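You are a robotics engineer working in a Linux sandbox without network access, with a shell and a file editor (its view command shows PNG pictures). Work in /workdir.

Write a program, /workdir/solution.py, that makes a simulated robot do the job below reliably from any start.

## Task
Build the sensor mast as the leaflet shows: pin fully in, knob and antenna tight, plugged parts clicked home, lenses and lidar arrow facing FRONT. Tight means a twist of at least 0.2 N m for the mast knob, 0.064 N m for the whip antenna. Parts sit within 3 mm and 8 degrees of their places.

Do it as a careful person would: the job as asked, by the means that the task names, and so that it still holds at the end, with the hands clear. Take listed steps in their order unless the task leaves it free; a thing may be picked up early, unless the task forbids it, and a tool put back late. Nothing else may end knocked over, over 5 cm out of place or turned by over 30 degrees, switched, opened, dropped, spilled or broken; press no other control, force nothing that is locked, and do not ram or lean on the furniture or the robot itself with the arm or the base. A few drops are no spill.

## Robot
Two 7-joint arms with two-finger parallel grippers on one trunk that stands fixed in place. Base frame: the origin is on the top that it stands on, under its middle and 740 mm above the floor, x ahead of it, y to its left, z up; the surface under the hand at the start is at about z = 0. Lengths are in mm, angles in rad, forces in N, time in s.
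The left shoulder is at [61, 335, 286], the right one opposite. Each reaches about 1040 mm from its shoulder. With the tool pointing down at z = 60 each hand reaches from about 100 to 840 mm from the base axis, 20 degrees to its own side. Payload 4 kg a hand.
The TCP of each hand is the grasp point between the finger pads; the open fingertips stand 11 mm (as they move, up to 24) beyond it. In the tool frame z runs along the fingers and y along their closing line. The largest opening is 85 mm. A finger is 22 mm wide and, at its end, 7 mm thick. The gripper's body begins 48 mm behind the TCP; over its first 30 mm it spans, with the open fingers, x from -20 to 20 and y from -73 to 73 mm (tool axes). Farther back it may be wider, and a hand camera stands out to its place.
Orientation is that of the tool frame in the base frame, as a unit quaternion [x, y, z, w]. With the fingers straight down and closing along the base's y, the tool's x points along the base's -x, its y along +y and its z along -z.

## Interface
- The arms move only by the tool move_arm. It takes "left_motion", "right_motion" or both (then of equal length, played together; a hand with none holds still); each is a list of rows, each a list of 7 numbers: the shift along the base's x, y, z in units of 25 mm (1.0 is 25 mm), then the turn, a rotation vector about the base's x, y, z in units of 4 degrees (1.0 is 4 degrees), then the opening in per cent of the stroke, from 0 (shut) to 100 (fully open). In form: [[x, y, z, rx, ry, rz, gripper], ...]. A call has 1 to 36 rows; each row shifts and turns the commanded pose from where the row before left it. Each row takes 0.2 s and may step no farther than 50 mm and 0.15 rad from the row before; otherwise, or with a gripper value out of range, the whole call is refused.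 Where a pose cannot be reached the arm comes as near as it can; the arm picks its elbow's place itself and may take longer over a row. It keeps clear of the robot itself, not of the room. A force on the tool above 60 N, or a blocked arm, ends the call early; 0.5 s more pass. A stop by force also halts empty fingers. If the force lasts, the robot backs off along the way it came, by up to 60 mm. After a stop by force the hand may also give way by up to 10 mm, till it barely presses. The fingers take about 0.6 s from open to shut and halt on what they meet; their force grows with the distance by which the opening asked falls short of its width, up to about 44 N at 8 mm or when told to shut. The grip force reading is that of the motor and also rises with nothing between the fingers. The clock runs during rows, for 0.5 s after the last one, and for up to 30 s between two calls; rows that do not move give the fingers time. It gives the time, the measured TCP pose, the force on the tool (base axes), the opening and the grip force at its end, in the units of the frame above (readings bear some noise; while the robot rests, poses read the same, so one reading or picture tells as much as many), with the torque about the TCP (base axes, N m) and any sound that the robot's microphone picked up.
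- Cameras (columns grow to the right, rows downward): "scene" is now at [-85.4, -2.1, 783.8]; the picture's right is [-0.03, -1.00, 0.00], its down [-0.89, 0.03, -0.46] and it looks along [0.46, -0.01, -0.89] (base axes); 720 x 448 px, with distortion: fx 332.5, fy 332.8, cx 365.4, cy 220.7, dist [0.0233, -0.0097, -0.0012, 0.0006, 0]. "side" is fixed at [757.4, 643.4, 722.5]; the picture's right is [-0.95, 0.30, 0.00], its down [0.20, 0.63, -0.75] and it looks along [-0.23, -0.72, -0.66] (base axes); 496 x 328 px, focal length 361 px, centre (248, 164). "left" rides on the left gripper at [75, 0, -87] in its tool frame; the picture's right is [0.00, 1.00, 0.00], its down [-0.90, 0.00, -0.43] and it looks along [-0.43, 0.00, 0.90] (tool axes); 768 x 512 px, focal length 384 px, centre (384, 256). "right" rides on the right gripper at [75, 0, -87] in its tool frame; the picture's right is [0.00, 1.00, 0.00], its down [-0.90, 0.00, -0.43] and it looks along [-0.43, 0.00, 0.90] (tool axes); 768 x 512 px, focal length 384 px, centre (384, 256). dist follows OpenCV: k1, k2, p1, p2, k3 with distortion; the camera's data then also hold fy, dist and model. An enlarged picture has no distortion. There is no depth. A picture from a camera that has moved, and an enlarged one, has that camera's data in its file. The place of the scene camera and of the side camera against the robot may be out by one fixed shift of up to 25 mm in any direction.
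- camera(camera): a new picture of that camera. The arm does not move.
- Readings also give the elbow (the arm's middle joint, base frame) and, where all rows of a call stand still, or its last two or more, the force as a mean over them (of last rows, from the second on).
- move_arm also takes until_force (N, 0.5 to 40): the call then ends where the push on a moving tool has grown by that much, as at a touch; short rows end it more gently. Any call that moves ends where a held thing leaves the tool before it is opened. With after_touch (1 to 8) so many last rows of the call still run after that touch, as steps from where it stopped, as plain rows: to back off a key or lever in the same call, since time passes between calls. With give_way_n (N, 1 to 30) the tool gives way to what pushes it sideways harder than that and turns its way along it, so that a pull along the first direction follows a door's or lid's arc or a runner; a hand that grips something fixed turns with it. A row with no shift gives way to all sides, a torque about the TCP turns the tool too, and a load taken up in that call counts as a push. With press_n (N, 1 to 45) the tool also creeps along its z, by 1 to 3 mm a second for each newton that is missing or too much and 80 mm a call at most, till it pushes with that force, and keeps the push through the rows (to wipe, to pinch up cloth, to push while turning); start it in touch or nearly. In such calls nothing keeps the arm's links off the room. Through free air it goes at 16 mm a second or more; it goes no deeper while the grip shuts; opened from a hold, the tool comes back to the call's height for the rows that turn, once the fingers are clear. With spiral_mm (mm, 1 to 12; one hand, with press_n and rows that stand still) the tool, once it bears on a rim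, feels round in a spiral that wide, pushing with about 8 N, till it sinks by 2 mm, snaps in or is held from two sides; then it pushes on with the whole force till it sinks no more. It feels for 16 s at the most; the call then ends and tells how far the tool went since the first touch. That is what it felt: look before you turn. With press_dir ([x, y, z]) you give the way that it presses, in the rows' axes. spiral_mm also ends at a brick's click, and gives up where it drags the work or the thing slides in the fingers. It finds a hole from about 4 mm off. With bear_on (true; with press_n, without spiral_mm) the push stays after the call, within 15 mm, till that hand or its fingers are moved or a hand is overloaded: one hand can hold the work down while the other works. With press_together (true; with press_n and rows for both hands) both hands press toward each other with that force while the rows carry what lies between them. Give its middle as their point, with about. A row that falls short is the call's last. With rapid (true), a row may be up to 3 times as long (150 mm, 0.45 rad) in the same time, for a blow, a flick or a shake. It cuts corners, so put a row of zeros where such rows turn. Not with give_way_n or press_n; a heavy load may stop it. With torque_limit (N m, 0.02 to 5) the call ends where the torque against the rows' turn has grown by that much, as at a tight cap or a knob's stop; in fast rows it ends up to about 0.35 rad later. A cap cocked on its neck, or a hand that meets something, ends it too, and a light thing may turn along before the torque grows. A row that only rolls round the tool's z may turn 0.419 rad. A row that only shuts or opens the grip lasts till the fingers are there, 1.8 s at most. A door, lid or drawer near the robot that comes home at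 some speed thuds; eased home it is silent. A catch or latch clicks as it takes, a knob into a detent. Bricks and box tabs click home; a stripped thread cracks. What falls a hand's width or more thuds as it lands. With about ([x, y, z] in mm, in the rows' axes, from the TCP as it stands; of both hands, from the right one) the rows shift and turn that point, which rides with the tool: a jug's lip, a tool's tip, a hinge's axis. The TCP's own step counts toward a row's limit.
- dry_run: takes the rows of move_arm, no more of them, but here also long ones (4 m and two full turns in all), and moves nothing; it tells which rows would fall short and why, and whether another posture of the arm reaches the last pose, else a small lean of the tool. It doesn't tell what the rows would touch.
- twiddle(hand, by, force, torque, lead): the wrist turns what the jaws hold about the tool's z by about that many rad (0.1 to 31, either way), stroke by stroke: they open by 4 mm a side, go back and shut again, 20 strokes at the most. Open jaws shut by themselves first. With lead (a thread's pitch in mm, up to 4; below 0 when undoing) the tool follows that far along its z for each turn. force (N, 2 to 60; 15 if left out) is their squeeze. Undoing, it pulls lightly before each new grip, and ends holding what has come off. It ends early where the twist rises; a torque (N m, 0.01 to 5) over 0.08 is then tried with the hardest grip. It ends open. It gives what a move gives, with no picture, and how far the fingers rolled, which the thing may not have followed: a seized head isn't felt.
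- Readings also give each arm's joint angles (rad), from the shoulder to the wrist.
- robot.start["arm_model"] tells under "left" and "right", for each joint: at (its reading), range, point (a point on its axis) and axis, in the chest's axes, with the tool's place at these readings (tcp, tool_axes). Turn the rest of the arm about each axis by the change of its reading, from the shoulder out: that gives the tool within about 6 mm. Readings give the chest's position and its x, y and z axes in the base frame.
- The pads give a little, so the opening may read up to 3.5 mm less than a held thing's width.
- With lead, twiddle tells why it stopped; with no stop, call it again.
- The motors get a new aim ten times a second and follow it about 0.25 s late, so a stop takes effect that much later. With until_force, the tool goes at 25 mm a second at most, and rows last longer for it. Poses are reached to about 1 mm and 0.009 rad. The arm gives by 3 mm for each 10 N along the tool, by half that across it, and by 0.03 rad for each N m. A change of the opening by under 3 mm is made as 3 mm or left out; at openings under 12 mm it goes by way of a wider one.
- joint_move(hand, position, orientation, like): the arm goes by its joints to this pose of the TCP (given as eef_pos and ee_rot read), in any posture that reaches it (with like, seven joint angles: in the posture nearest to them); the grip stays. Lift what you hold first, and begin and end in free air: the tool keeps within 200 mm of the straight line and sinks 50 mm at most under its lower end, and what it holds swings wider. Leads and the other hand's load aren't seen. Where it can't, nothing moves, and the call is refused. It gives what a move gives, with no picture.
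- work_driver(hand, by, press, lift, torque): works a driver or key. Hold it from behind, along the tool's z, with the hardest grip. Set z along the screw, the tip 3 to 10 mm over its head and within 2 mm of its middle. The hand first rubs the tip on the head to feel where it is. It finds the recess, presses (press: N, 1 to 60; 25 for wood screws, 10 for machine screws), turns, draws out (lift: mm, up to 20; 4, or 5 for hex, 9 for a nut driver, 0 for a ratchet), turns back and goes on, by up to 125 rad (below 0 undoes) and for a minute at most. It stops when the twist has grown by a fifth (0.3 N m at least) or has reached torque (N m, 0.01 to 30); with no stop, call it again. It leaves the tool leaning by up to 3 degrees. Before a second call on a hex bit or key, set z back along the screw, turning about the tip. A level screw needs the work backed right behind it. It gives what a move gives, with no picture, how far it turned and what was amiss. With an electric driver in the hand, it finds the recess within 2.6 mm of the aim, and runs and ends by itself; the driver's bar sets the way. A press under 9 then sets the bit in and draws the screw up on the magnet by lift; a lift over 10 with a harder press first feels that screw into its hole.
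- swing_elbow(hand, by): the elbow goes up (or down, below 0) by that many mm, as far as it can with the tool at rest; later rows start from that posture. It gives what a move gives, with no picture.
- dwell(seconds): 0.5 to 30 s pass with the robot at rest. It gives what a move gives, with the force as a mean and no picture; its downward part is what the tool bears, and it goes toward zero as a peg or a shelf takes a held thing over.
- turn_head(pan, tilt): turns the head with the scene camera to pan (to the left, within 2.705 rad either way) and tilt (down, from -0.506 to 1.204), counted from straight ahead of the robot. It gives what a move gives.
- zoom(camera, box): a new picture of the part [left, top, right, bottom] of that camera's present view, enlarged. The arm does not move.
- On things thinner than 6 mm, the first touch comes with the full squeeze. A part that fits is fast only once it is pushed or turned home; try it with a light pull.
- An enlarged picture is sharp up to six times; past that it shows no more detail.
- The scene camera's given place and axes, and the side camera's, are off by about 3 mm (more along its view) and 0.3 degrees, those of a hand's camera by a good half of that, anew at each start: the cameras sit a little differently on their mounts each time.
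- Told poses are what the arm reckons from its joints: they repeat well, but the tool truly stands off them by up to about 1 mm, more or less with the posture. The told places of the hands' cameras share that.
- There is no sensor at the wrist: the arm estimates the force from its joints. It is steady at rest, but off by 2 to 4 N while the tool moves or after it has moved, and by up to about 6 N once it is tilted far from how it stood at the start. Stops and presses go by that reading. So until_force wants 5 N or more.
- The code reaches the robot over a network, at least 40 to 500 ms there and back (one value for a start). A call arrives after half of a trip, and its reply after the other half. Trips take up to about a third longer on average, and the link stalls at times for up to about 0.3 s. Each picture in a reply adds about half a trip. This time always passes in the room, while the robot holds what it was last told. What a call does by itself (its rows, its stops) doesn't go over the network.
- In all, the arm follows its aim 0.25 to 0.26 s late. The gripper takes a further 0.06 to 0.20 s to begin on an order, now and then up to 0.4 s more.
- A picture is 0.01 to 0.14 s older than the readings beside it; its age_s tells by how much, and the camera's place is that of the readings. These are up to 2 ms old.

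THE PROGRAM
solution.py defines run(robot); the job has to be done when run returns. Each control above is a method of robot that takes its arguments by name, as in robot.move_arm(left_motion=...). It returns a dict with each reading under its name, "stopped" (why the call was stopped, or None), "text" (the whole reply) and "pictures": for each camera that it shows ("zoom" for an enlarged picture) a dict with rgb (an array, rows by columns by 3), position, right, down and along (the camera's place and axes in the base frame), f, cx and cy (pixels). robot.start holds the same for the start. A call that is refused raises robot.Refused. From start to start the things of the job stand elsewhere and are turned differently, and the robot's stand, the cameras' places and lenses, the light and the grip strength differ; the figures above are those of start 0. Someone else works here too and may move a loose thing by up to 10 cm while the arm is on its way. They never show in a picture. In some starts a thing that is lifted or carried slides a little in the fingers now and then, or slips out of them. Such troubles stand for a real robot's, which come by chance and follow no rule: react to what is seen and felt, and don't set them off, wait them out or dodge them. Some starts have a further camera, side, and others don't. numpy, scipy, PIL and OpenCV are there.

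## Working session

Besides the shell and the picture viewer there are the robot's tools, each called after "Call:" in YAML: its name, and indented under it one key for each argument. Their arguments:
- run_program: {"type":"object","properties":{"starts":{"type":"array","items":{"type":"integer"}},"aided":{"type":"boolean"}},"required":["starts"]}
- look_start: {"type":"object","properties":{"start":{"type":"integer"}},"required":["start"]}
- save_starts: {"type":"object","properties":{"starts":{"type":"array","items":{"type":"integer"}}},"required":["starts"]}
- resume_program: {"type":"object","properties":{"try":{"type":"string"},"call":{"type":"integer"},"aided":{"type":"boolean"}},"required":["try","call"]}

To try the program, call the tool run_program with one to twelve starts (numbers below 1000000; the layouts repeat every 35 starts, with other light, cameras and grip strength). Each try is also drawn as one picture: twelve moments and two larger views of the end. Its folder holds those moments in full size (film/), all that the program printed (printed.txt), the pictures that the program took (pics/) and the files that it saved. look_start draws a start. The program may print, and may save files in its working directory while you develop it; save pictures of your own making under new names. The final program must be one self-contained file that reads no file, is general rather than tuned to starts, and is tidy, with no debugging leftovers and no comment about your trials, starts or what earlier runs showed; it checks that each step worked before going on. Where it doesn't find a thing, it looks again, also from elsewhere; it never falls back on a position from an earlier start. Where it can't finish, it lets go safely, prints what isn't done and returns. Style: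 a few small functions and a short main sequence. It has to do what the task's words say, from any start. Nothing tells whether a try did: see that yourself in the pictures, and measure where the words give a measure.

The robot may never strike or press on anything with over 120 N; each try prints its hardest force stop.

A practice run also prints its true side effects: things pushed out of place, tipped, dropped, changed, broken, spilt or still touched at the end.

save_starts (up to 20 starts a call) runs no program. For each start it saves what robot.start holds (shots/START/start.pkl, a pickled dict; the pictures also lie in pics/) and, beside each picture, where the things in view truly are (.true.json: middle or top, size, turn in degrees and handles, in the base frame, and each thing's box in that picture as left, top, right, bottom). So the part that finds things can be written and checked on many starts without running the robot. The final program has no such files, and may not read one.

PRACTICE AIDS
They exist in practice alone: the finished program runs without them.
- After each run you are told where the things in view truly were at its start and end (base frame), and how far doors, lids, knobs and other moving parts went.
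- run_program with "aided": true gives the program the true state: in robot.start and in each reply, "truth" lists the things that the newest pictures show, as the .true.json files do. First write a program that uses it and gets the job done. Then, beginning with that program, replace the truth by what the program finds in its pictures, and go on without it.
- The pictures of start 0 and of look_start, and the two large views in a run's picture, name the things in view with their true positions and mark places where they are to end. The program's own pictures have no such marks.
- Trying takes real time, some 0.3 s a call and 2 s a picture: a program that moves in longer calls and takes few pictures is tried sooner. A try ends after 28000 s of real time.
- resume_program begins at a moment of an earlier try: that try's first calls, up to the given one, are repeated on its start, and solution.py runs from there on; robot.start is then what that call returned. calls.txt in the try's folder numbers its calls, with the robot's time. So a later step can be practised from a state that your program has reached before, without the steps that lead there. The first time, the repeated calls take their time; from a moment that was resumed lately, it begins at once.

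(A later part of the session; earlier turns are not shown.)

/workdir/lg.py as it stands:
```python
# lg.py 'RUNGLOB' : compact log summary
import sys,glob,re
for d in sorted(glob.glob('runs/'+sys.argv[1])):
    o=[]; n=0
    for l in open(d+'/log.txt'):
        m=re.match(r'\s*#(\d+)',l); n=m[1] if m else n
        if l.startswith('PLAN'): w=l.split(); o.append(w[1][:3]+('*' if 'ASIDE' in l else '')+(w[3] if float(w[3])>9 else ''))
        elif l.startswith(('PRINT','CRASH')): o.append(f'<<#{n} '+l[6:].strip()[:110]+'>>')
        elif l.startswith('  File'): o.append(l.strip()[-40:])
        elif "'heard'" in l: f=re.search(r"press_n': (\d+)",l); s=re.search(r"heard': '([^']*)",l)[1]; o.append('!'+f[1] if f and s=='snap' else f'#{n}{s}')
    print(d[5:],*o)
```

```bash
cd /workdir && cat src/e_fit.py src/f_sight.py src/d_chain.py; cat dev_wrap.py
```

```text
# ------------------------------------------------------------------ fitting shapes to pictures

# Each paint as normal spreads of log(red / green), log(green / blue) and log(green): means, then widths.
PAINTS = {
    BOARD_PAINT: [(0.2, 0.32, 4.95, 0.035, 0.045, 0.18), (0.22, 0.33, 4.7, 0.04, 0.055, 0.28)],
    MAT: [(-0.2, 0.27, 5.0, 0.045, 0.045, 0.18), (-0.19, 0.28, 4.75, 0.055, 0.055, 0.28)],
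    WOOD: [(0.22, 0.4, 5.1, 0.05, 0.06, 0.3)],
    BLACK: [(0.05, 0.1, 4.35, 0.04, 0.045, 0.25), (0.08, 0.2, 3.8, 0.1, 0.11, 0.22)],
    GREY: [(0.02, 0.08, 4.75, 0.035, 0.04, 0.22), (0.07, 0.14, 4.4, 0.07, 0.07, 0.3)],
    WHITE: [(0.04, 0.11, 5.42, 0.03, 0.045, 0.12), (0.05, 0.12, 5.25, 0.03, 0.045, 0.16)],
    STEEL: [(0.06, 0.13, 5.15, 0.05, 0.07, 0.28), (0.17, 0.28, 4.8, 0.08, 0.1, 0.3)],
    BRASS: [(0.38, 0.75, 4.4, 0.08, 0.15, 0.3), (0.17, 0.45, 5.15, 0.07, 0.17, 0.25)],
    YELLOW: [(0.24, 1.3, 4.95, 0.08, 0.3, 0.32), (0.08, 0.65, 5.45, 0.07, 0.35, 0.13)],
    ORANGE: [(0.64, 1.5, 4.7, 0.07, 0.4, 0.28), (0.48, 0.7, 4.9, 0.1, 0.25, 0.25)],
    RED: [(1.05, 0.17, 4.25, 0.24, 0.07, 0.36)],
    GREEN: [(-0.76, 0.61, 4.85, 0.09, 0.06, 0.32), (-0.48, 0.47, 5.15, 0.12, 0.07, 0.18)],
    BLUE: [(-0.26, -0.27, 4.75, 0.09, 0.1, 0.36)],
    GLASS: [(-0.25, -0.42, 4.1, 0.09, 0.18, 0.3), (-0.12, -0.1, 4.2, 0.09, 0.12, 0.35),
            (0.1, 0.07, 4.2, 0.07, 0.07, 0.3)],
    PAPER: [(0.05, 0.12, 5.25, 0.03, 0.045, 0.18), (0.04, 0.11, 4.7, 0.06, 0.06, 0.4)]}


def colours(logs):
    """The three numbers by which paints are told, from the logarithms of red, green and blue."""
    red, green, blue = np.moveaxis(logs, -1, 0)
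    return np.stack([red - green, green - blue, green])


def colour_cast(views):
    """The shift of hue that puts the board, the mat and the paper among the commonest colours of the views."""
    *hues, light = np.hstack([colours(view.logs[::8, ::8].reshape(-1, 3)) for view in views])
    counts = np.histogram2d(*hues, 201, [(-1.005, 1.005)] * 2, weights=(light > 4.6) & (light < 5.5))[0]
    common = np.log(cv2.GaussianBlur(counts, (0, 0), 2) + 0.1)
    casts = grid(*[np.arange(-0.3, 0.3, 0.01)] * 2).reshape(-1, 3)
    cells = np.int32(100 * (casts[:, None] + [PAINTS[paint][0][:3] for paint in (BOARD_PAINT, MAT, PAPER)]) + 100.5)
    return np.float32(casts[np.argmax(common[cells[..., 0], cells[..., 1]].sum(1))])


class View:
    """A picture, the pose of its camera and the things (shape, pose) that may stand in its way."""

    def __init__(self, picture, camera, screens=(), hand=None):
        self.rgb, self.focal, self.hand = picture["rgb"], picture["f"], hand
        self.centre = np.array([picture["cx"], picture["cy"]]) - 0.5
        self.camera, self.screens = camera, list(screens)
        self.logs = cv2.GaussianBlur(np.log(self.rgb + np.float32(12)), (0, 0), 1.1)
        self.reset()

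    def reset(self, known=()):
        """Frees every second pixel for searches, but for those of the screens and of known things."""
        self.free = np.pad(np.ones_like(self.rgb[2:-2:2, 2:-2:2, 0]), 1)
        for shape, at in [*self.screens, *known]:
            self.blank(shape, at)

    @cached_property
    def slopes(self):
        across, down = (cv2.Sobel(self.logs, -1, *order) / 8 for order in ((1, 0), (0, 1)))
        return np.dstack([(across * across).sum(2), (across * down).sum(2), (down * down).sum(2)])

    @cached_property
    def likeness(self):
        """For each paint and every second pixel: from -1 (looks like the table) to 1 (looks like that paint)."""
        colour = colours(self.logs[::2, ::2])
        colour -= np.multiply.outer(self.hand.cast, np.clip((5.59 - colour[2]) / 0.2, 0, 1))  # glare shows no cast
        chance = np.array([np.mean([np.exp(-0.5 * np.square((colour - spread[:3]) / spread[3:]).sum(0))
                                    / spread[3:].prod() for spread in np.float32(PAINTS[paint])[..., None, None]], 0)
                           for paint in sorted(PAINTS)])
        rest = np.tensordot([0.5, 0.35, 0.15], chance[:3], 1) + 0.03 * chance[3:].max(0) + 0.02
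        return np.float32(np.clip(np.log(chance / rest + 1e-9) / 3, -1, 1))

    def blank(self, shape, at):
        """Leaves the pixels of a known thing out of all further searches."""
        for _, hull in shape.solids:
            outline = cv2.convexHull(np.int32(self.project(carry(at, hull.points)) / 2 + 0.5))
            cv2.fillConvexPoly(self.free, outline, 0)
            cv2.polylines(self.free, [outline], True, 0, int(2.5 * self.scale(place(at))) + 1)

    def pixels(self, points, poses=np.eye(4)[None]):
        """Where the points fall in `free`, as flat indices, when each of the poses carries them."""
        lens = np.c_[np.diag([self.focal, self.focal, 0])[:, :2], [*self.centre + 1, 2], np.zeros(3)]
        chains = np.swapaxes(lens @ inverse(self.camera) @ poses, 0, 1).astype(np.float32, order="C")
        across, down, depth = chains @ np.float32(np.c_[points, np.ones(len(points))].T)
        depth, (rows, columns) = np.maximum(depth, 1), self.free.shape
        row, column = np.clip(down / depth, 0, rows - 1), np.clip(across / depth, 0, columns - 1)
        return np.int32(row) * columns + np.int32(column)

    def project(self, points):
        local = (points - place(self.camera)) @ self.camera[:3, :3]
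        return local[..., :2] / np.maximum(local[..., 2:], 1) * self.focal + self.centre

    def scale(self, point):
        """Pixels for each mm at a point."""
        return self.focal / max((point - place(self.camera)) @ self.camera[:3, 2], 30)

    def frames(self, points):
        return between(self.project(points), 3, np.array(self.rgb.shape[1::-1]) - 4)

    def sees(self, points):
        seen = self.frames(points)
        for shape, at in self.screens:
            back = inverse(at)
            eye, local = place(back @ self.camera), carry(back, points)
            near = seen & (length(np.cross(unit(local - eye), shape.middle - eye)) < shape.radius)
            if near.any():
                seen[near] = ~shape.hides(eye, local[near]) & (shape.distance(local[near], 1) > -1)
        return seen


def sample(image, pixels):
    return cv2.remap(image, pixels.astype(np.float32), None, cv2.INTER_LINEAR)


def edge_pull(shape, at, view, reach):
    """How the picture's edges within about `reach` mm pull on a shape: the normal equations for a
    step of its pose, and how well each of its visible edge points is matched."""
    points, along = shape.edges_seen(place(inverse(at) @ view.camera))
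    points, along = carry(at, points), along @ at[:3, :3].T
    seen = view.sees(points)
    if seen.sum() < 8:
        return np.zeros((6, 6)), np.zeros(6), np.zeros(1)
    points, along, scale = points[seen], along[seen], view.scale(points[seen].mean(0))
    pixels = view.project(points)
    normal = unit(view.project(points + 0.1 * along) - pixels)[:, ::-1] * [1, -1]
    spread = max(reach * scale, 1.0)
    offsets = np.arange(-int(2.5 * spread) - 2, int(2.5 * spread) + 3)
    xx, xy, yy = np.moveaxis(sample(view.slopes, pixels[:, None] + normal[:, None] * offsets[:, None]), 2, 0)
    energy = xx * normal[:, :1] ** 2 + 2 * xy * normal[:, :1] * normal[:, 1:] + yy * normal[:, 1:] ** 2
    slope = np.sqrt(np.maximum(4 * energy - 3 * (xx + yy), 0))
    before, peak, after = slope[:, :-2], slope[:, 1:-1], slope[:, 2:]
    where = offsets[1:-1] + np.clip((after - before) / np.maximum(4 * peak - 2 * before - 2 * after, 1e-9), -1, 1)
    weight = ((peak > before) & (peak >= after)) * peak ** 3 / (peak ** 3 + 0.022 ** 3)
    weight = weight * np.exp(-0.5 * (where / spread) ** 2)
    total = weight.sum(1)
    miss = (weight * where).sum(1) / (total + 1e-9) / scale
    pull = np.stack([np.sum((view.project(points + 0.1 * axis) - pixels) * normal, 1) for axis in (X, Y, Z)], 1)
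    jac = np.c_[pull, np.cross(points - place(at), pull)] * 10 / scale
    trust = total / (total + 0.15) / (0.3 + reach) ** 2
    return jac.T @ (jac * trust[:, None]), jac.T @ (trust * miss), weight.max(1)


def adjust(shape, at, views, links, doubt, reach):
    """Finds unknowns of the given doubt that bring the shape onto the edges of all views; each view's
    link turns the unknowns into a step of the pose. Gives them and how well each edge point matches."""
    unknowns, prior = np.zeros(len(doubt)), np.diag(1 / np.square(doubt))
    for now in [*np.geomspace(reach, 0.25, int(4 * np.log2(reach / 0.25)) + 2), 0.25]:
        pulls = [edge_pull(shape, nudge(at, link @ unknowns), view, now) for view, link in zip(views, links)]
        matrix = prior + sum(link.T @ pull[0] @ link for pull, link in zip(pulls, links))
        vector = sum(link.T @ pull[1] for pull, link in zip(pulls, links)) - prior @ unknowns
        unknowns += np.linalg.solve(matrix, vector)
    return unknowns, np.concatenate([pull[2] for pull in pulls])


def fit(shape, at, views, reach=2.0, doubt=(5, 5, 5, 0.2, 0.2, 0.2), axes=np.eye(3)):
    """Refines a pose whose doubt is given along `axes`; each further view may itself be a little off."""
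    links = [np.c_[np.kron(np.eye(2), axes), np.kron(own[1:], np.eye(6, 3))] for own in np.eye(len(views))]
    unknowns, matches = adjust(shape, at, views, links, np.r_[doubt, [0.4] * 3 * (len(views) - 1)], reach)
    return nudge(at, np.mean(links, 0) @ unknowns), matches


# ------------------------------------------------------------------ recognising things

ON_TABLE = (9, 9, 0.01, 1e-5, 1e-5, 0.1)  # the doubt about a thing that stands level at a known height
GOOD_MATCH, CLEAR_MATCH = 0.4, 0.55  # shares of a shape's edges that the pictures bear out


def paint_score(shape, poses, views):
    """For each pose, the area that the shape explains better than the table does, and its whole area."""
    total, back = np.zeros((2, len(poses))), inverse(poses)
    for view in views:
        pixels = view.pixels(shape.skin, poses)
        likeness = view.likeness.take(pixels + shape.paints * view.free.size) * view.free.take(pixels)
        area = shape.skin_seen(place(back @ view.camera))
        total += [np.sum(area * likeness, 1), area.sum(1)]
    return total


def distinct(poses, twins):
    """Which poses differ from all those before them."""
    z_alike, x_alike = (poses[:, :3, axis] @ poses[:, :3, axis].T for axis in (2, 0))
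    x_alike = np.abs(np.sin(np.arccos(np.clip(x_alike, -1, 1)) * twins / 2)) < 0.13 * twins
    near = length(place(poses)[:, None] - place(poses)) < 10
    return ~np.triu((z_alike > 0.97) & x_alike & near, 1).any(0)


def storey(height):
    """About the height of what lies under a thing: the table or the mounted deck."""
    return np.where(height > 100, DECK_TOP - 5, 0)


def search(shape, poses, views, wobble, twins=1, effort=300):
    """Lets the best of the given poses climb to where the shape's paints suit the views; best first."""
    dice, pivot = np.random.default_rng(0), shift(shape.middle)
    scores = np.concatenate([paint_score(shape.rough, batch, views)[0]
                             for batch in np.array_split(poses, len(poses) // 2000 + 1)])
    for keep, size in zip(np.geomspace(effort / 2, effort / 20, 14).astype(int), np.geomspace(1, 0.12, 14)):
        poses = poses[np.argsort(-scores)[:2 * keep]]
        poses = poses[distinct(poses, twins)][:keep]
        brood = 3 * effort // len(poses)
        steps = dice.normal(size=(len(poses) * brood, 6)) * wobble * size
        steps[::brood] = 0
        trials = nudge(np.repeat(poses @ pivot, brood, 0), steps) @ inverse(pivot)
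        if wobble[2]:
            lowest = trials[:, 2, 3] + (trials[:, 2, :3] @ shape.corners.T).min(1)
            trials[:, 2, 3] += np.clip(lowest, storey(lowest) - 1, storey(lowest) + FOOT_TOP) - lowest
        scores = paint_score(shape, trials, views)[0]
        best = scores.reshape(-1, brood).argmax(1) + np.arange(len(poses)) * brood
        poses, scores = trials[best], scores[best]
    poses = poses[np.argsort(-scores)]
    return poses[distinct(poses, twins)]


def best_fit(shape, poses, views, **options):
    """Fits from each pose; gives the fit that suits paints and edges best, and the share of its edges that match."""
    poses, matches = zip(*(fit(shape, at, views, **options) for at in poses))
    explained, whole = paint_score(shape, np.array(poses), views)
    edges = np.array([np.sum(match - 0.3) for match in matches]) / max(map(len, matches))
    best = np.argmax(explained / whole.max() + 1.5 * edges)
    return poses[best], matches[best].mean()


def settle(shape, at, match, views):
    """Takes a part that seems to lean only a little as level, where the views bear that out as well."""
    up, pivot = at[2, :3], shift(shape.middle)
    square = up * (np.repeat([length(up[:2]), abs(up[2])], [2, 1]) > 0.13)
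    lean = pose(Rotation.align_vectors([up], [square])[0].as_matrix())
    flat, matches = fit(shape, at @ pivot @ lean @ inverse(pivot), views, 1.5, (3, 3, 3, 1e-4, 1e-4, 0.1))
    return (flat, matches.mean()) if matches.mean() > 0.92 * match else (at, match)


def cross_hole(at, views):
    """Above 0 where the views show the mast's hole as this pose has it, below 0 where on the other faces."""
    total, span, faces = 0, np.arange(-3, 3.1, 0.5), at @ turn(Z, [0, 90, 180, 270]) @ MAST_HOLE
    for view, (sign, face) in itertools.product(views, zip((1, -1, 1, -1), faces)):
        points = carry(face, grid(span, span + 1, 0.3).reshape(-1, 3))
        squareness = unit(place(view.camera) - place(face)) @ face[:3, 2]
        if squareness > 0.15 and view.sees(points).all():
            contrast = sample(view.logs[..., 1], view.project(points).reshape(len(span), -1, 2)).std(1).mean()
            total += sign * squareness * np.log(contrast / 0.035 + 0.1)
    return total


def spots(kind, views, kit, heights):
    """Where on the table the views show a blot of the kind's paints, and how clearly; the clearest first."""
    found = []
    for height in heights:
        points = carry(kit, grid(np.arange(-520, 560, 3), np.arange(-230, 300, 3), height))
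        marked, free = 0, np.float32(0.3)
        for view in views:
            pixels = view.pixels(points.reshape(-1, 3)).reshape(points.shape[:2])
            marked += (np.maximum(view.likeness[list(kind.marks)].max(0), 0) * view.free).take(pixels)
            free += view.free.take(pixels)
        inner, outer = (np.divide(*(cv2.GaussianBlur(image, (0, 0), kind.blot * size) for image in (marked, free)))
                        for size in (0.2, 0.55))
        blots = inner - 1.3 * outer
        peaks = (blots == cv2.dilate(blots, np.ones((int(kind.blot) | 1,) * 2))) & (blots > 0.12)
        found += zip(blots[peaks], points[peaks])
    return sorted(found, key=lambda spot: -spot[0])


def guesses(kind, spot, views, effort=300):
    """The poses in which a part may rest on a level top at the spot."""
    poses = product(turn(Z, np.arange(0, 360, 15)), kind.shape.lies)
    poses[:, :3, 3] += (spot - place(poses @ shift(kind.heart))) * [1, 1, 0] + (storey(spot[2]) + 8) * Z
    return search(kind.shape, poses, views, [*[kind.shape.radius / 8] * 3, 0, 0, 0.15], kind.twins, effort)


def evidence(shape, at, views):
    """How well the views bear a pose out, by its paints and by its edges."""
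    total, count = 0, 0.7
    for view in views:
        seen = view.free.take(view.pixels(shape.rough.skin, at[None])).mean()
        explained, whole = paint_score(shape, at[None], [view])[:, 0]
        total += explained / whole + 2 * seen * (edge_pull(shape, at, view, 1.5)[2].mean() - 0.3)
        count += seen
    return total / count


def locate(kind, views, kit, doubted, upstairs):
    """The rough pose of the likeliest part of a kind in views of the whole table, or None."""
    found = [(1, kit @ MAST_STAND)] if kind.shape is MAST and not doubted else []
    heights = [*kind.heights, *[kind.heights[0] + DECK_TOP - BOARD_TOP] * upstairs]
    for clearness, spot in spots(kind, views, kit, heights)[:4 + len(doubted)]:
        near = [view for view in views if view.free.take(view.pixels(spot[None]))]
        if near:
            found.append((clearness, best_fit(kind.shape, guesses(kind, spot, near, 100)[:2], near)[0]))
    merits = [2 * clearness + evidence(kind.shape, at, views)
              - 0.6 * sum(length(place(at) - point) < 40 for point in doubted) for clearness, at in found]
    return found[np.argmax(merits)][1] if max(merits, default=0) > 0.7 else None


def recognise(kind, rough, views):
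    """The pose of a part in close views, and the share of its edges that they bear out."""
    shape, heart = kind.shape, shift(kind.heart)
    resting = guesses(kind, place(rough @ heart), views)
    tumbled = product(shift(place(resting[0] @ heart)), LEANS, turn(Z, np.arange(0, 360 / kind.twins, 20)))
    tumbled = search(shape, tumbled @ inverse(heart), views, np.repeat([shape.radius / 8, 0.15], 3), kind.twins)
    at, _ = best_fit(shape, [rough, *resting[:4], *tumbled[:4]], views)
    flips = at @ heart @ pose(Rotation.create_group("O").as_matrix()) @ inverse(heart)
    flips = search(shape, flips, views, np.repeat([shape.radius / 8, 0], 3), kind.twins, 160)
    at, match = settle(shape, *best_fit(shape, [at, *flips[:6]], views), views)
    return at @ turn(Z, 90 * (shape is MAST and cross_hole(at, views) < 0)), match


def find_standing(shape, views, pitch):
    """The likeliest poses of a large thing that stands upright somewhere on the table."""
    places = shift(grid(np.arange(50, 900, pitch), np.arange(-600, 600, pitch)))
    poses = product(places, turn(Z, np.arange(0, 360, 20)))
    return search(shape, poses, views, [pitch / 3, pitch / 3, 0, 0, 0, 0.1], effort=200)


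def find_again(shape, at, views, reach):
    """The pose of a level thing that may have been pushed some way."""
    span = np.arange(-120, 121, 20)
    poses = product(at, shift(grid(span, span)), turn(Z, [-20, 0, 20]))
    rough = search(shape, poses, views, [7, 7, 0, 0, 0, 0.1], effort=100)[0]
    return best_fit(shape, [at, rough], views, reach=reach, doubt=ON_TABLE)[0]


# ------------------------------------------------------------------ arm kinematics

class Chain:
    """Forward and inverse kinematics of one arm, for many postures at once."""

    SWIVELS = np.array([0, -0.35, 0.35, -0.75, 0.75])

    def __init__(self, model, chest):
        self.low, self.high = np.transpose(model["range"])
        self.points = carry(chest, np.array(model["point"]))
        self.axes = unit(np.array(model["axis"]) @ chest[:3, :3].T)
        self.tool = chest @ pose(Rotation.from_matrix(np.transpose(model["tool_axes"])).as_matrix(), model["tcp"])
        self.tool, self.points, self.axes = (a[0] for a in self.forward(-np.array([model["at"]])))
        self.signs = np.sign(self.axes.sum(axis=1))

    def forward(self, angles):
        """Tool poses, joint places and joint axes."""
        at = np.tile(np.eye(4), (len(angles), 1, 1))
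        points, axes = [], []
        for point, axis, angle in zip(self.points, self.axes, angles.T):
            points.append(at[:, :3, :3] @ point + place(at))
            axes.append(at[:, :3, :3] @ axis)
            spin = Rotation.from_rotvec(np.outer(angle, axis)).as_matrix()
            at = at @ pose(spin, point - spin @ point)
        return at @ self.tool, np.stack(points, 1), np.stack(axes, 1)

    def solve(self, targets, angles, rounds=8):
        """The postures nearest to the given ones, and which of them reach their targets."""
        scale = np.array([1, 1, 1, 300, 300, 300.0])
        for _ in range(rounds):
            tool, points, axes = self.forward(angles)
            miss = gap(tool, targets) * scale
            jac = np.concatenate([np.cross(axes, place(tool)[:, None] - points), axes], axis=2) * scale
            step = jac @ np.linalg.solve(np.swapaxes(jac, 1, 2) @ jac + 60 * np.eye(6), miss[..., None])
            angles = angles + np.clip(step[..., 0], -0.3, 0.3)
        return angles, (length(miss) < 1) & (self.slack(angles) > 0.06)

    def slack(self, angles):
        return np.minimum(angles - self.low, self.high - angles).min(axis=-1)

    def postures(self, targets):
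        """Elbow-up postures for the targets, and the number of the target that each reaches."""
        shoulder, elbow, wrist = self.points[[1, 3, 5], 2]
        upper, fore = elbow - shoulder, wrist - elbow
        which, swivel, flip = (a.ravel() for a in np.meshgrid(range(len(targets)), self.SWIVELS, [0, 1]))
        goal = targets[which]
        reach = place(goal) - goal[:, :3, 2] * (self.tool[2, 3] - wrist) - [*self.points[0, :2], shoulder]
        span = np.clip(length(reach), 200, upper + fore - 2)
        bend = np.arccos((span ** 2 - upper ** 2 - fore ** 2) / (2 * upper * fore))
        lean = np.arccos(unit(reach)[:, 2]) - np.arcsin(fore * np.sin(bend) / span)
        arm = (Rotation.from_rotvec(unit(reach) * swivel[:, None])
               * Rotation.from_euler("ZY", np.c_[np.arctan2(reach[:, 1], reach[:, 0]), lean]))
        hand = ((arm * Rotation.from_rotvec(np.outer(bend, Y))).inv()
                * Rotation.from_matrix(goal[:, :3, :3] @ self.tool[:3, :3].T))
        first, last = arm.as_euler("ZYZ"), hand.as_euler("ZYZ")
        for three, other in ((first, np.abs(first[:, 2]) > 2), (last, flip == 1)):
            three[other] = three[other] * [1, -1, 1] - np.pi * np.sign(three[other]) * [1, 0, 1]
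        angles, good = self.solve(goal, np.c_[first, bend, last] * self.signs)
        return angles[good], which[good]

    def strain(self, angles):
        """How awkward postures are: near a joint's end, stretched, straight in the wrist, low in the elbow."""
        elbow = self.forward(angles)[1][:, 3, 2]
        return (4 * np.maximum(0, 0.45 - self.slack(angles)) + 2 * np.maximum(0, 0.75 - angles[:, 3])
                + 3 * np.maximum(0, 0.4 - np.abs(angles[:, 5])) + 0.3 * (angles[:, 5] < 0)
                + np.maximum(0, 620 - elbow) / 300)




# ---- DEV WRAPPER (not in final)
import pickle as _pk, time as _tm, traceback as _tb, builtins as _bi, zlib as _zl, os as _os
_run=run; _LOG=[]; _IMS=[]; _B=[None]; _ST=[]
_NAMES={'square mast':'mast','lock pin':'pin','sensor deck':'deck','mast knob':'knob','whip antenna':'antenna','mast lidar':'lidar','status beacon':'beacon','position receiver':'receiver','head lamp':'lamp','mast camera':'camera'}
def _f(a,n=1): return '['+' '.join(f'{x:.{n}f}' for x in np.ravel(a))+']'
def _log(*a): _LOG.append(' '.join(map(str,a)))
def print(*a): _log('PRINT',*a)
class _Rec:
    def __init__(s,r): s.r=r; s.start=r.start; s.Refused=r.Refused; s.calls=[]; s.n=0; s.seen={}
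    def __getattr__(s,name):
        def call(**k):
            s.n+=1
            try: rep=getattr(s.r,name)(**k)
            except s.r.Refused as e: s.calls.append((name,k,str(e))); _log(f'#{s.n} {name} REFUSED',e); raise
            s.calls.append((name,k,{**rep,'pictures':{c:{**p,'rgb':None} for c,p in (rep.get('pictures') or {}).items()}}))
            h=k.get('hand') or ('left' if 'left_motion' in k else 'right' if 'right_motion' in k else None)
            if h:
                rows=np.array(k.get(h+'_motion',[[0]*7])); o={a:(b if not isinstance(b,list) else _f(b)) for a,b in k.items() if a not in('hand','position','orientation','like',h+'_motion')}
                ex={a.replace(h+'_mean force','M'):b for a,b in rep.items() if a not in s.start and a!='truth' and 'allow' not in a and not a.startswith('stopped') and ('mean force' not in a or h in a)}
                _log(f"  #{s.n} t{rep['time']:.0f} {h[0]} {name[:5]}",_f(rows[:,:3].sum(0)*25) if name=='move_arm' else '',o or '','p',_f(rep[h+'_eef_pos']),'F',_f(rep[h+'_ft_force'],0),'w',rep[h+'_grip_width'],(rep['stopped'] or '').split('; the comm')[0].replace('the force on the tool changed by as much as was asked','touch')[:150],ex or '')
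            for t in rep.get('truth') or []:
                c=np.array(t['centre']); old=s.seen.setdefault(t['name'],[])
                if not old or length(np.array(old)-c).min()>6:
                    if len(old)>=1+('lamp' in t['name'] or 'camera' in t['name']) and h and min(length(c-rep[x+'_eef_pos']) for x in('left','right'))>70: _log('    TRUTH',t['name'],_f(c,0),t.get('yaw'),t.get('tilt'))
                    if h: old.append(c)
            return rep
        return call
def _draw(shape,at,v,t,size=220):
    im=(255*(v.rgb[:,:,::-1]/255)**.7).astype('u1').copy()
    p,_=shape.edges_seen(place(inverse(at)@v.camera)); p=carry(at,p); px=v.project(p[v.sees(p)]) if len(p) else []
    if len(px)<3: px=np.array([[0,0],[768,512.]])
    c=(px.min(0)+px.max(0))/2; r=(px.max(0)-px.min(0)).max()*.62; k=size/2/r
    im=cv2.warpAffine(cv2.GaussianBlur(im,(0,0),max(.1,.4/k)),np.array([[k,0,size/2-k*c[0]],[0,k,size/2-k*c[1]]]),(size,size))
    for x,y in (px-c)*k+size/2: cv2.circle(im,(int(round(x)),int(round(y))),0,(255,0,255),-1)
    cv2.putText(im,t,(3,12),0,.4,(0,0,0),3); cv2.putText(im,t,(3,12),0,.4,(0,255,255),1); _IMS.append(cv2.imencode('.jpg',im,[1,92])[1])
import sys as _sys
def _name(shape): return next((k for k,v in globals().items() if v is shape),'?').lower()
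def _wrapfit(f):
    def g(shape,at,views,*a,**k):
        out=f(shape,at,views,*a,**k); who=_sys._getframe(1).f_code.co_name
        if who not in('best_fit','<listcomp>','<genexpr>','recognise','calibrate','locate'):
            sh=getattr(shape,'shape',shape); a0=np.array(at).reshape(-1,4,4)[0]; m=np.mean(out[1]); d=gap(a0,out[0]); R=k.get('axes',np.eye(3))
            _log(f'   fit{len(_IMS)} {who} {_name(sh)} m{m:.2f} n{np.size(out[1])} d',_f(d[:3]@R),_f(d[3:]@R/DEG),'mid',_f(place(out[0]@shift(sh.middle))),'tilt',_f(np.arccos(np.clip(out[0][2,2],-1,1))/DEG,0))
            for v in views[:2]: _draw(sh,out[0],v,f'{len(_IMS)} {who[:7]} {_name(sh)} {m:.2f}')
        return out
    return g
fit,best_fit,recognise=map(_wrapfit,(fit,best_fit,recognise))
_plan=plan
def plan(bench,part,*a,**k):
    _ST.append((bench.kit,bench.leaflet,[(p.kind.name,p.at,p.host and p.host.kind.name) for p in (bench.foot,*bench.parts)],bench.parts.index(part),a,{x:y for x,y in bench.hands[0].readings.items() if x not in('pictures','text','truth')}))
    t=_tm.process_time(); m=_plan(bench,part,*a,**k); _B[0]=bench
    tl=lambda T:round(np.arccos(np.clip(-T[2,2],-1,1))/DEG)
    _log(f'PLAN {part.kind.name} cost {m.cost:.1f}',*((m.hand.name,'ASIDE'*m.aside,'w',m.width,'tilts',tl(part.at@m.twin@m.grip),tl(m.target@m.grip),'tip',_f(place(m.grip@shift(tip(m.width)*Z)),0)) if m.hand else ()),f'cpu {_tm.process_time()-t:.1f}'); return m
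_stock=take_stock
def take_stock(bench,views,*a):
    _stock(bench,views,*a); _log('STOCK',len(views),*[p.kind.name+(_f(p.middle,0) if p.at is not None else ' NONE') for p in bench.loose()])
def run(robot):
    r=_Rec(robot)
    try: _run(r)
    except Exception as e: _log('CRASH',repr(e),'\n'+''.join(_tb.format_tb(e.__traceback__)[-4:]))
    open('log.txt','w').write('\n'.join(_LOG)+'\n'); _pk.dump(_IMS,open('ims.pkl','wb')); _pk.dump(_ST,open('plans.pkl','wb'))
    if type(robot).__name__!='Replay': _pk.dump((robot.start,r.calls),open('rec.pkl','wb'))
```

```bash
cd /workdir && ls runs | tail -8 && cat ctx.sh && python lg.py 'runs/035_start199' | head -60; grep -n "PLAN deck" runs/035_start199/log.txt
```

```text
034_start164
034_start165
034_start166
034_start167
034_start168
035_start156
035_start164
035_start199
#!/bin/sh
# ctx.sh RUN 'pattern' before after
grep -B${3:-6} -A${4:-0} "$2" runs/$1/log.txt | sed "s/move_ //; s/{.until_force.: /uf/; s/ t[0-9]* / /; s/stopped //; s/([a-z]* hand): //; s/{'M.*\]}//; s/\.0\b//g" | cut -c1-${W:-135}
96:PLAN deck cost 1.3 right  w 32 tilts 0 0 tip [0 0 1] cpu 2.1
186:PLAN deck cost 24.8 left ASIDE w 32 tilts 2 0 tip [0 0 1] cpu 30.5
268:PLAN deck cost 5.6 left  w 32 tilts 56 50 tip [-0 -0 6] cpu 14.0
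295:PLAN deck cost 4.2 left  w 32 tilts 40 40 tip [-0 0 6] cpu 0.9
336:PLAN deck cost 7.8 left  w 32 tilts 55 50 tip [-0 0 6] cpu 15.7
493:PLAN deck cost inf cpu 22.0
513:PLAN deck cost inf cpu 21.4
555:PLAN deck cost inf cpu 28.2
580:PLAN deck cost inf cpu 28.1
604:PLAN deck cost inf cpu 27.2
628:PLAN deck cost inf cpu 16.2
649:PLAN deck cost inf cpu 16.4
679:PLAN deck cost inf cpu 16.8
731:PLAN deck cost inf cpu 18.7
936:PLAN deck cost inf cpu 20.9
948:PLAN deck cost inf cpu 20.4
959:PLAN deck cost inf cpu 20.2
```

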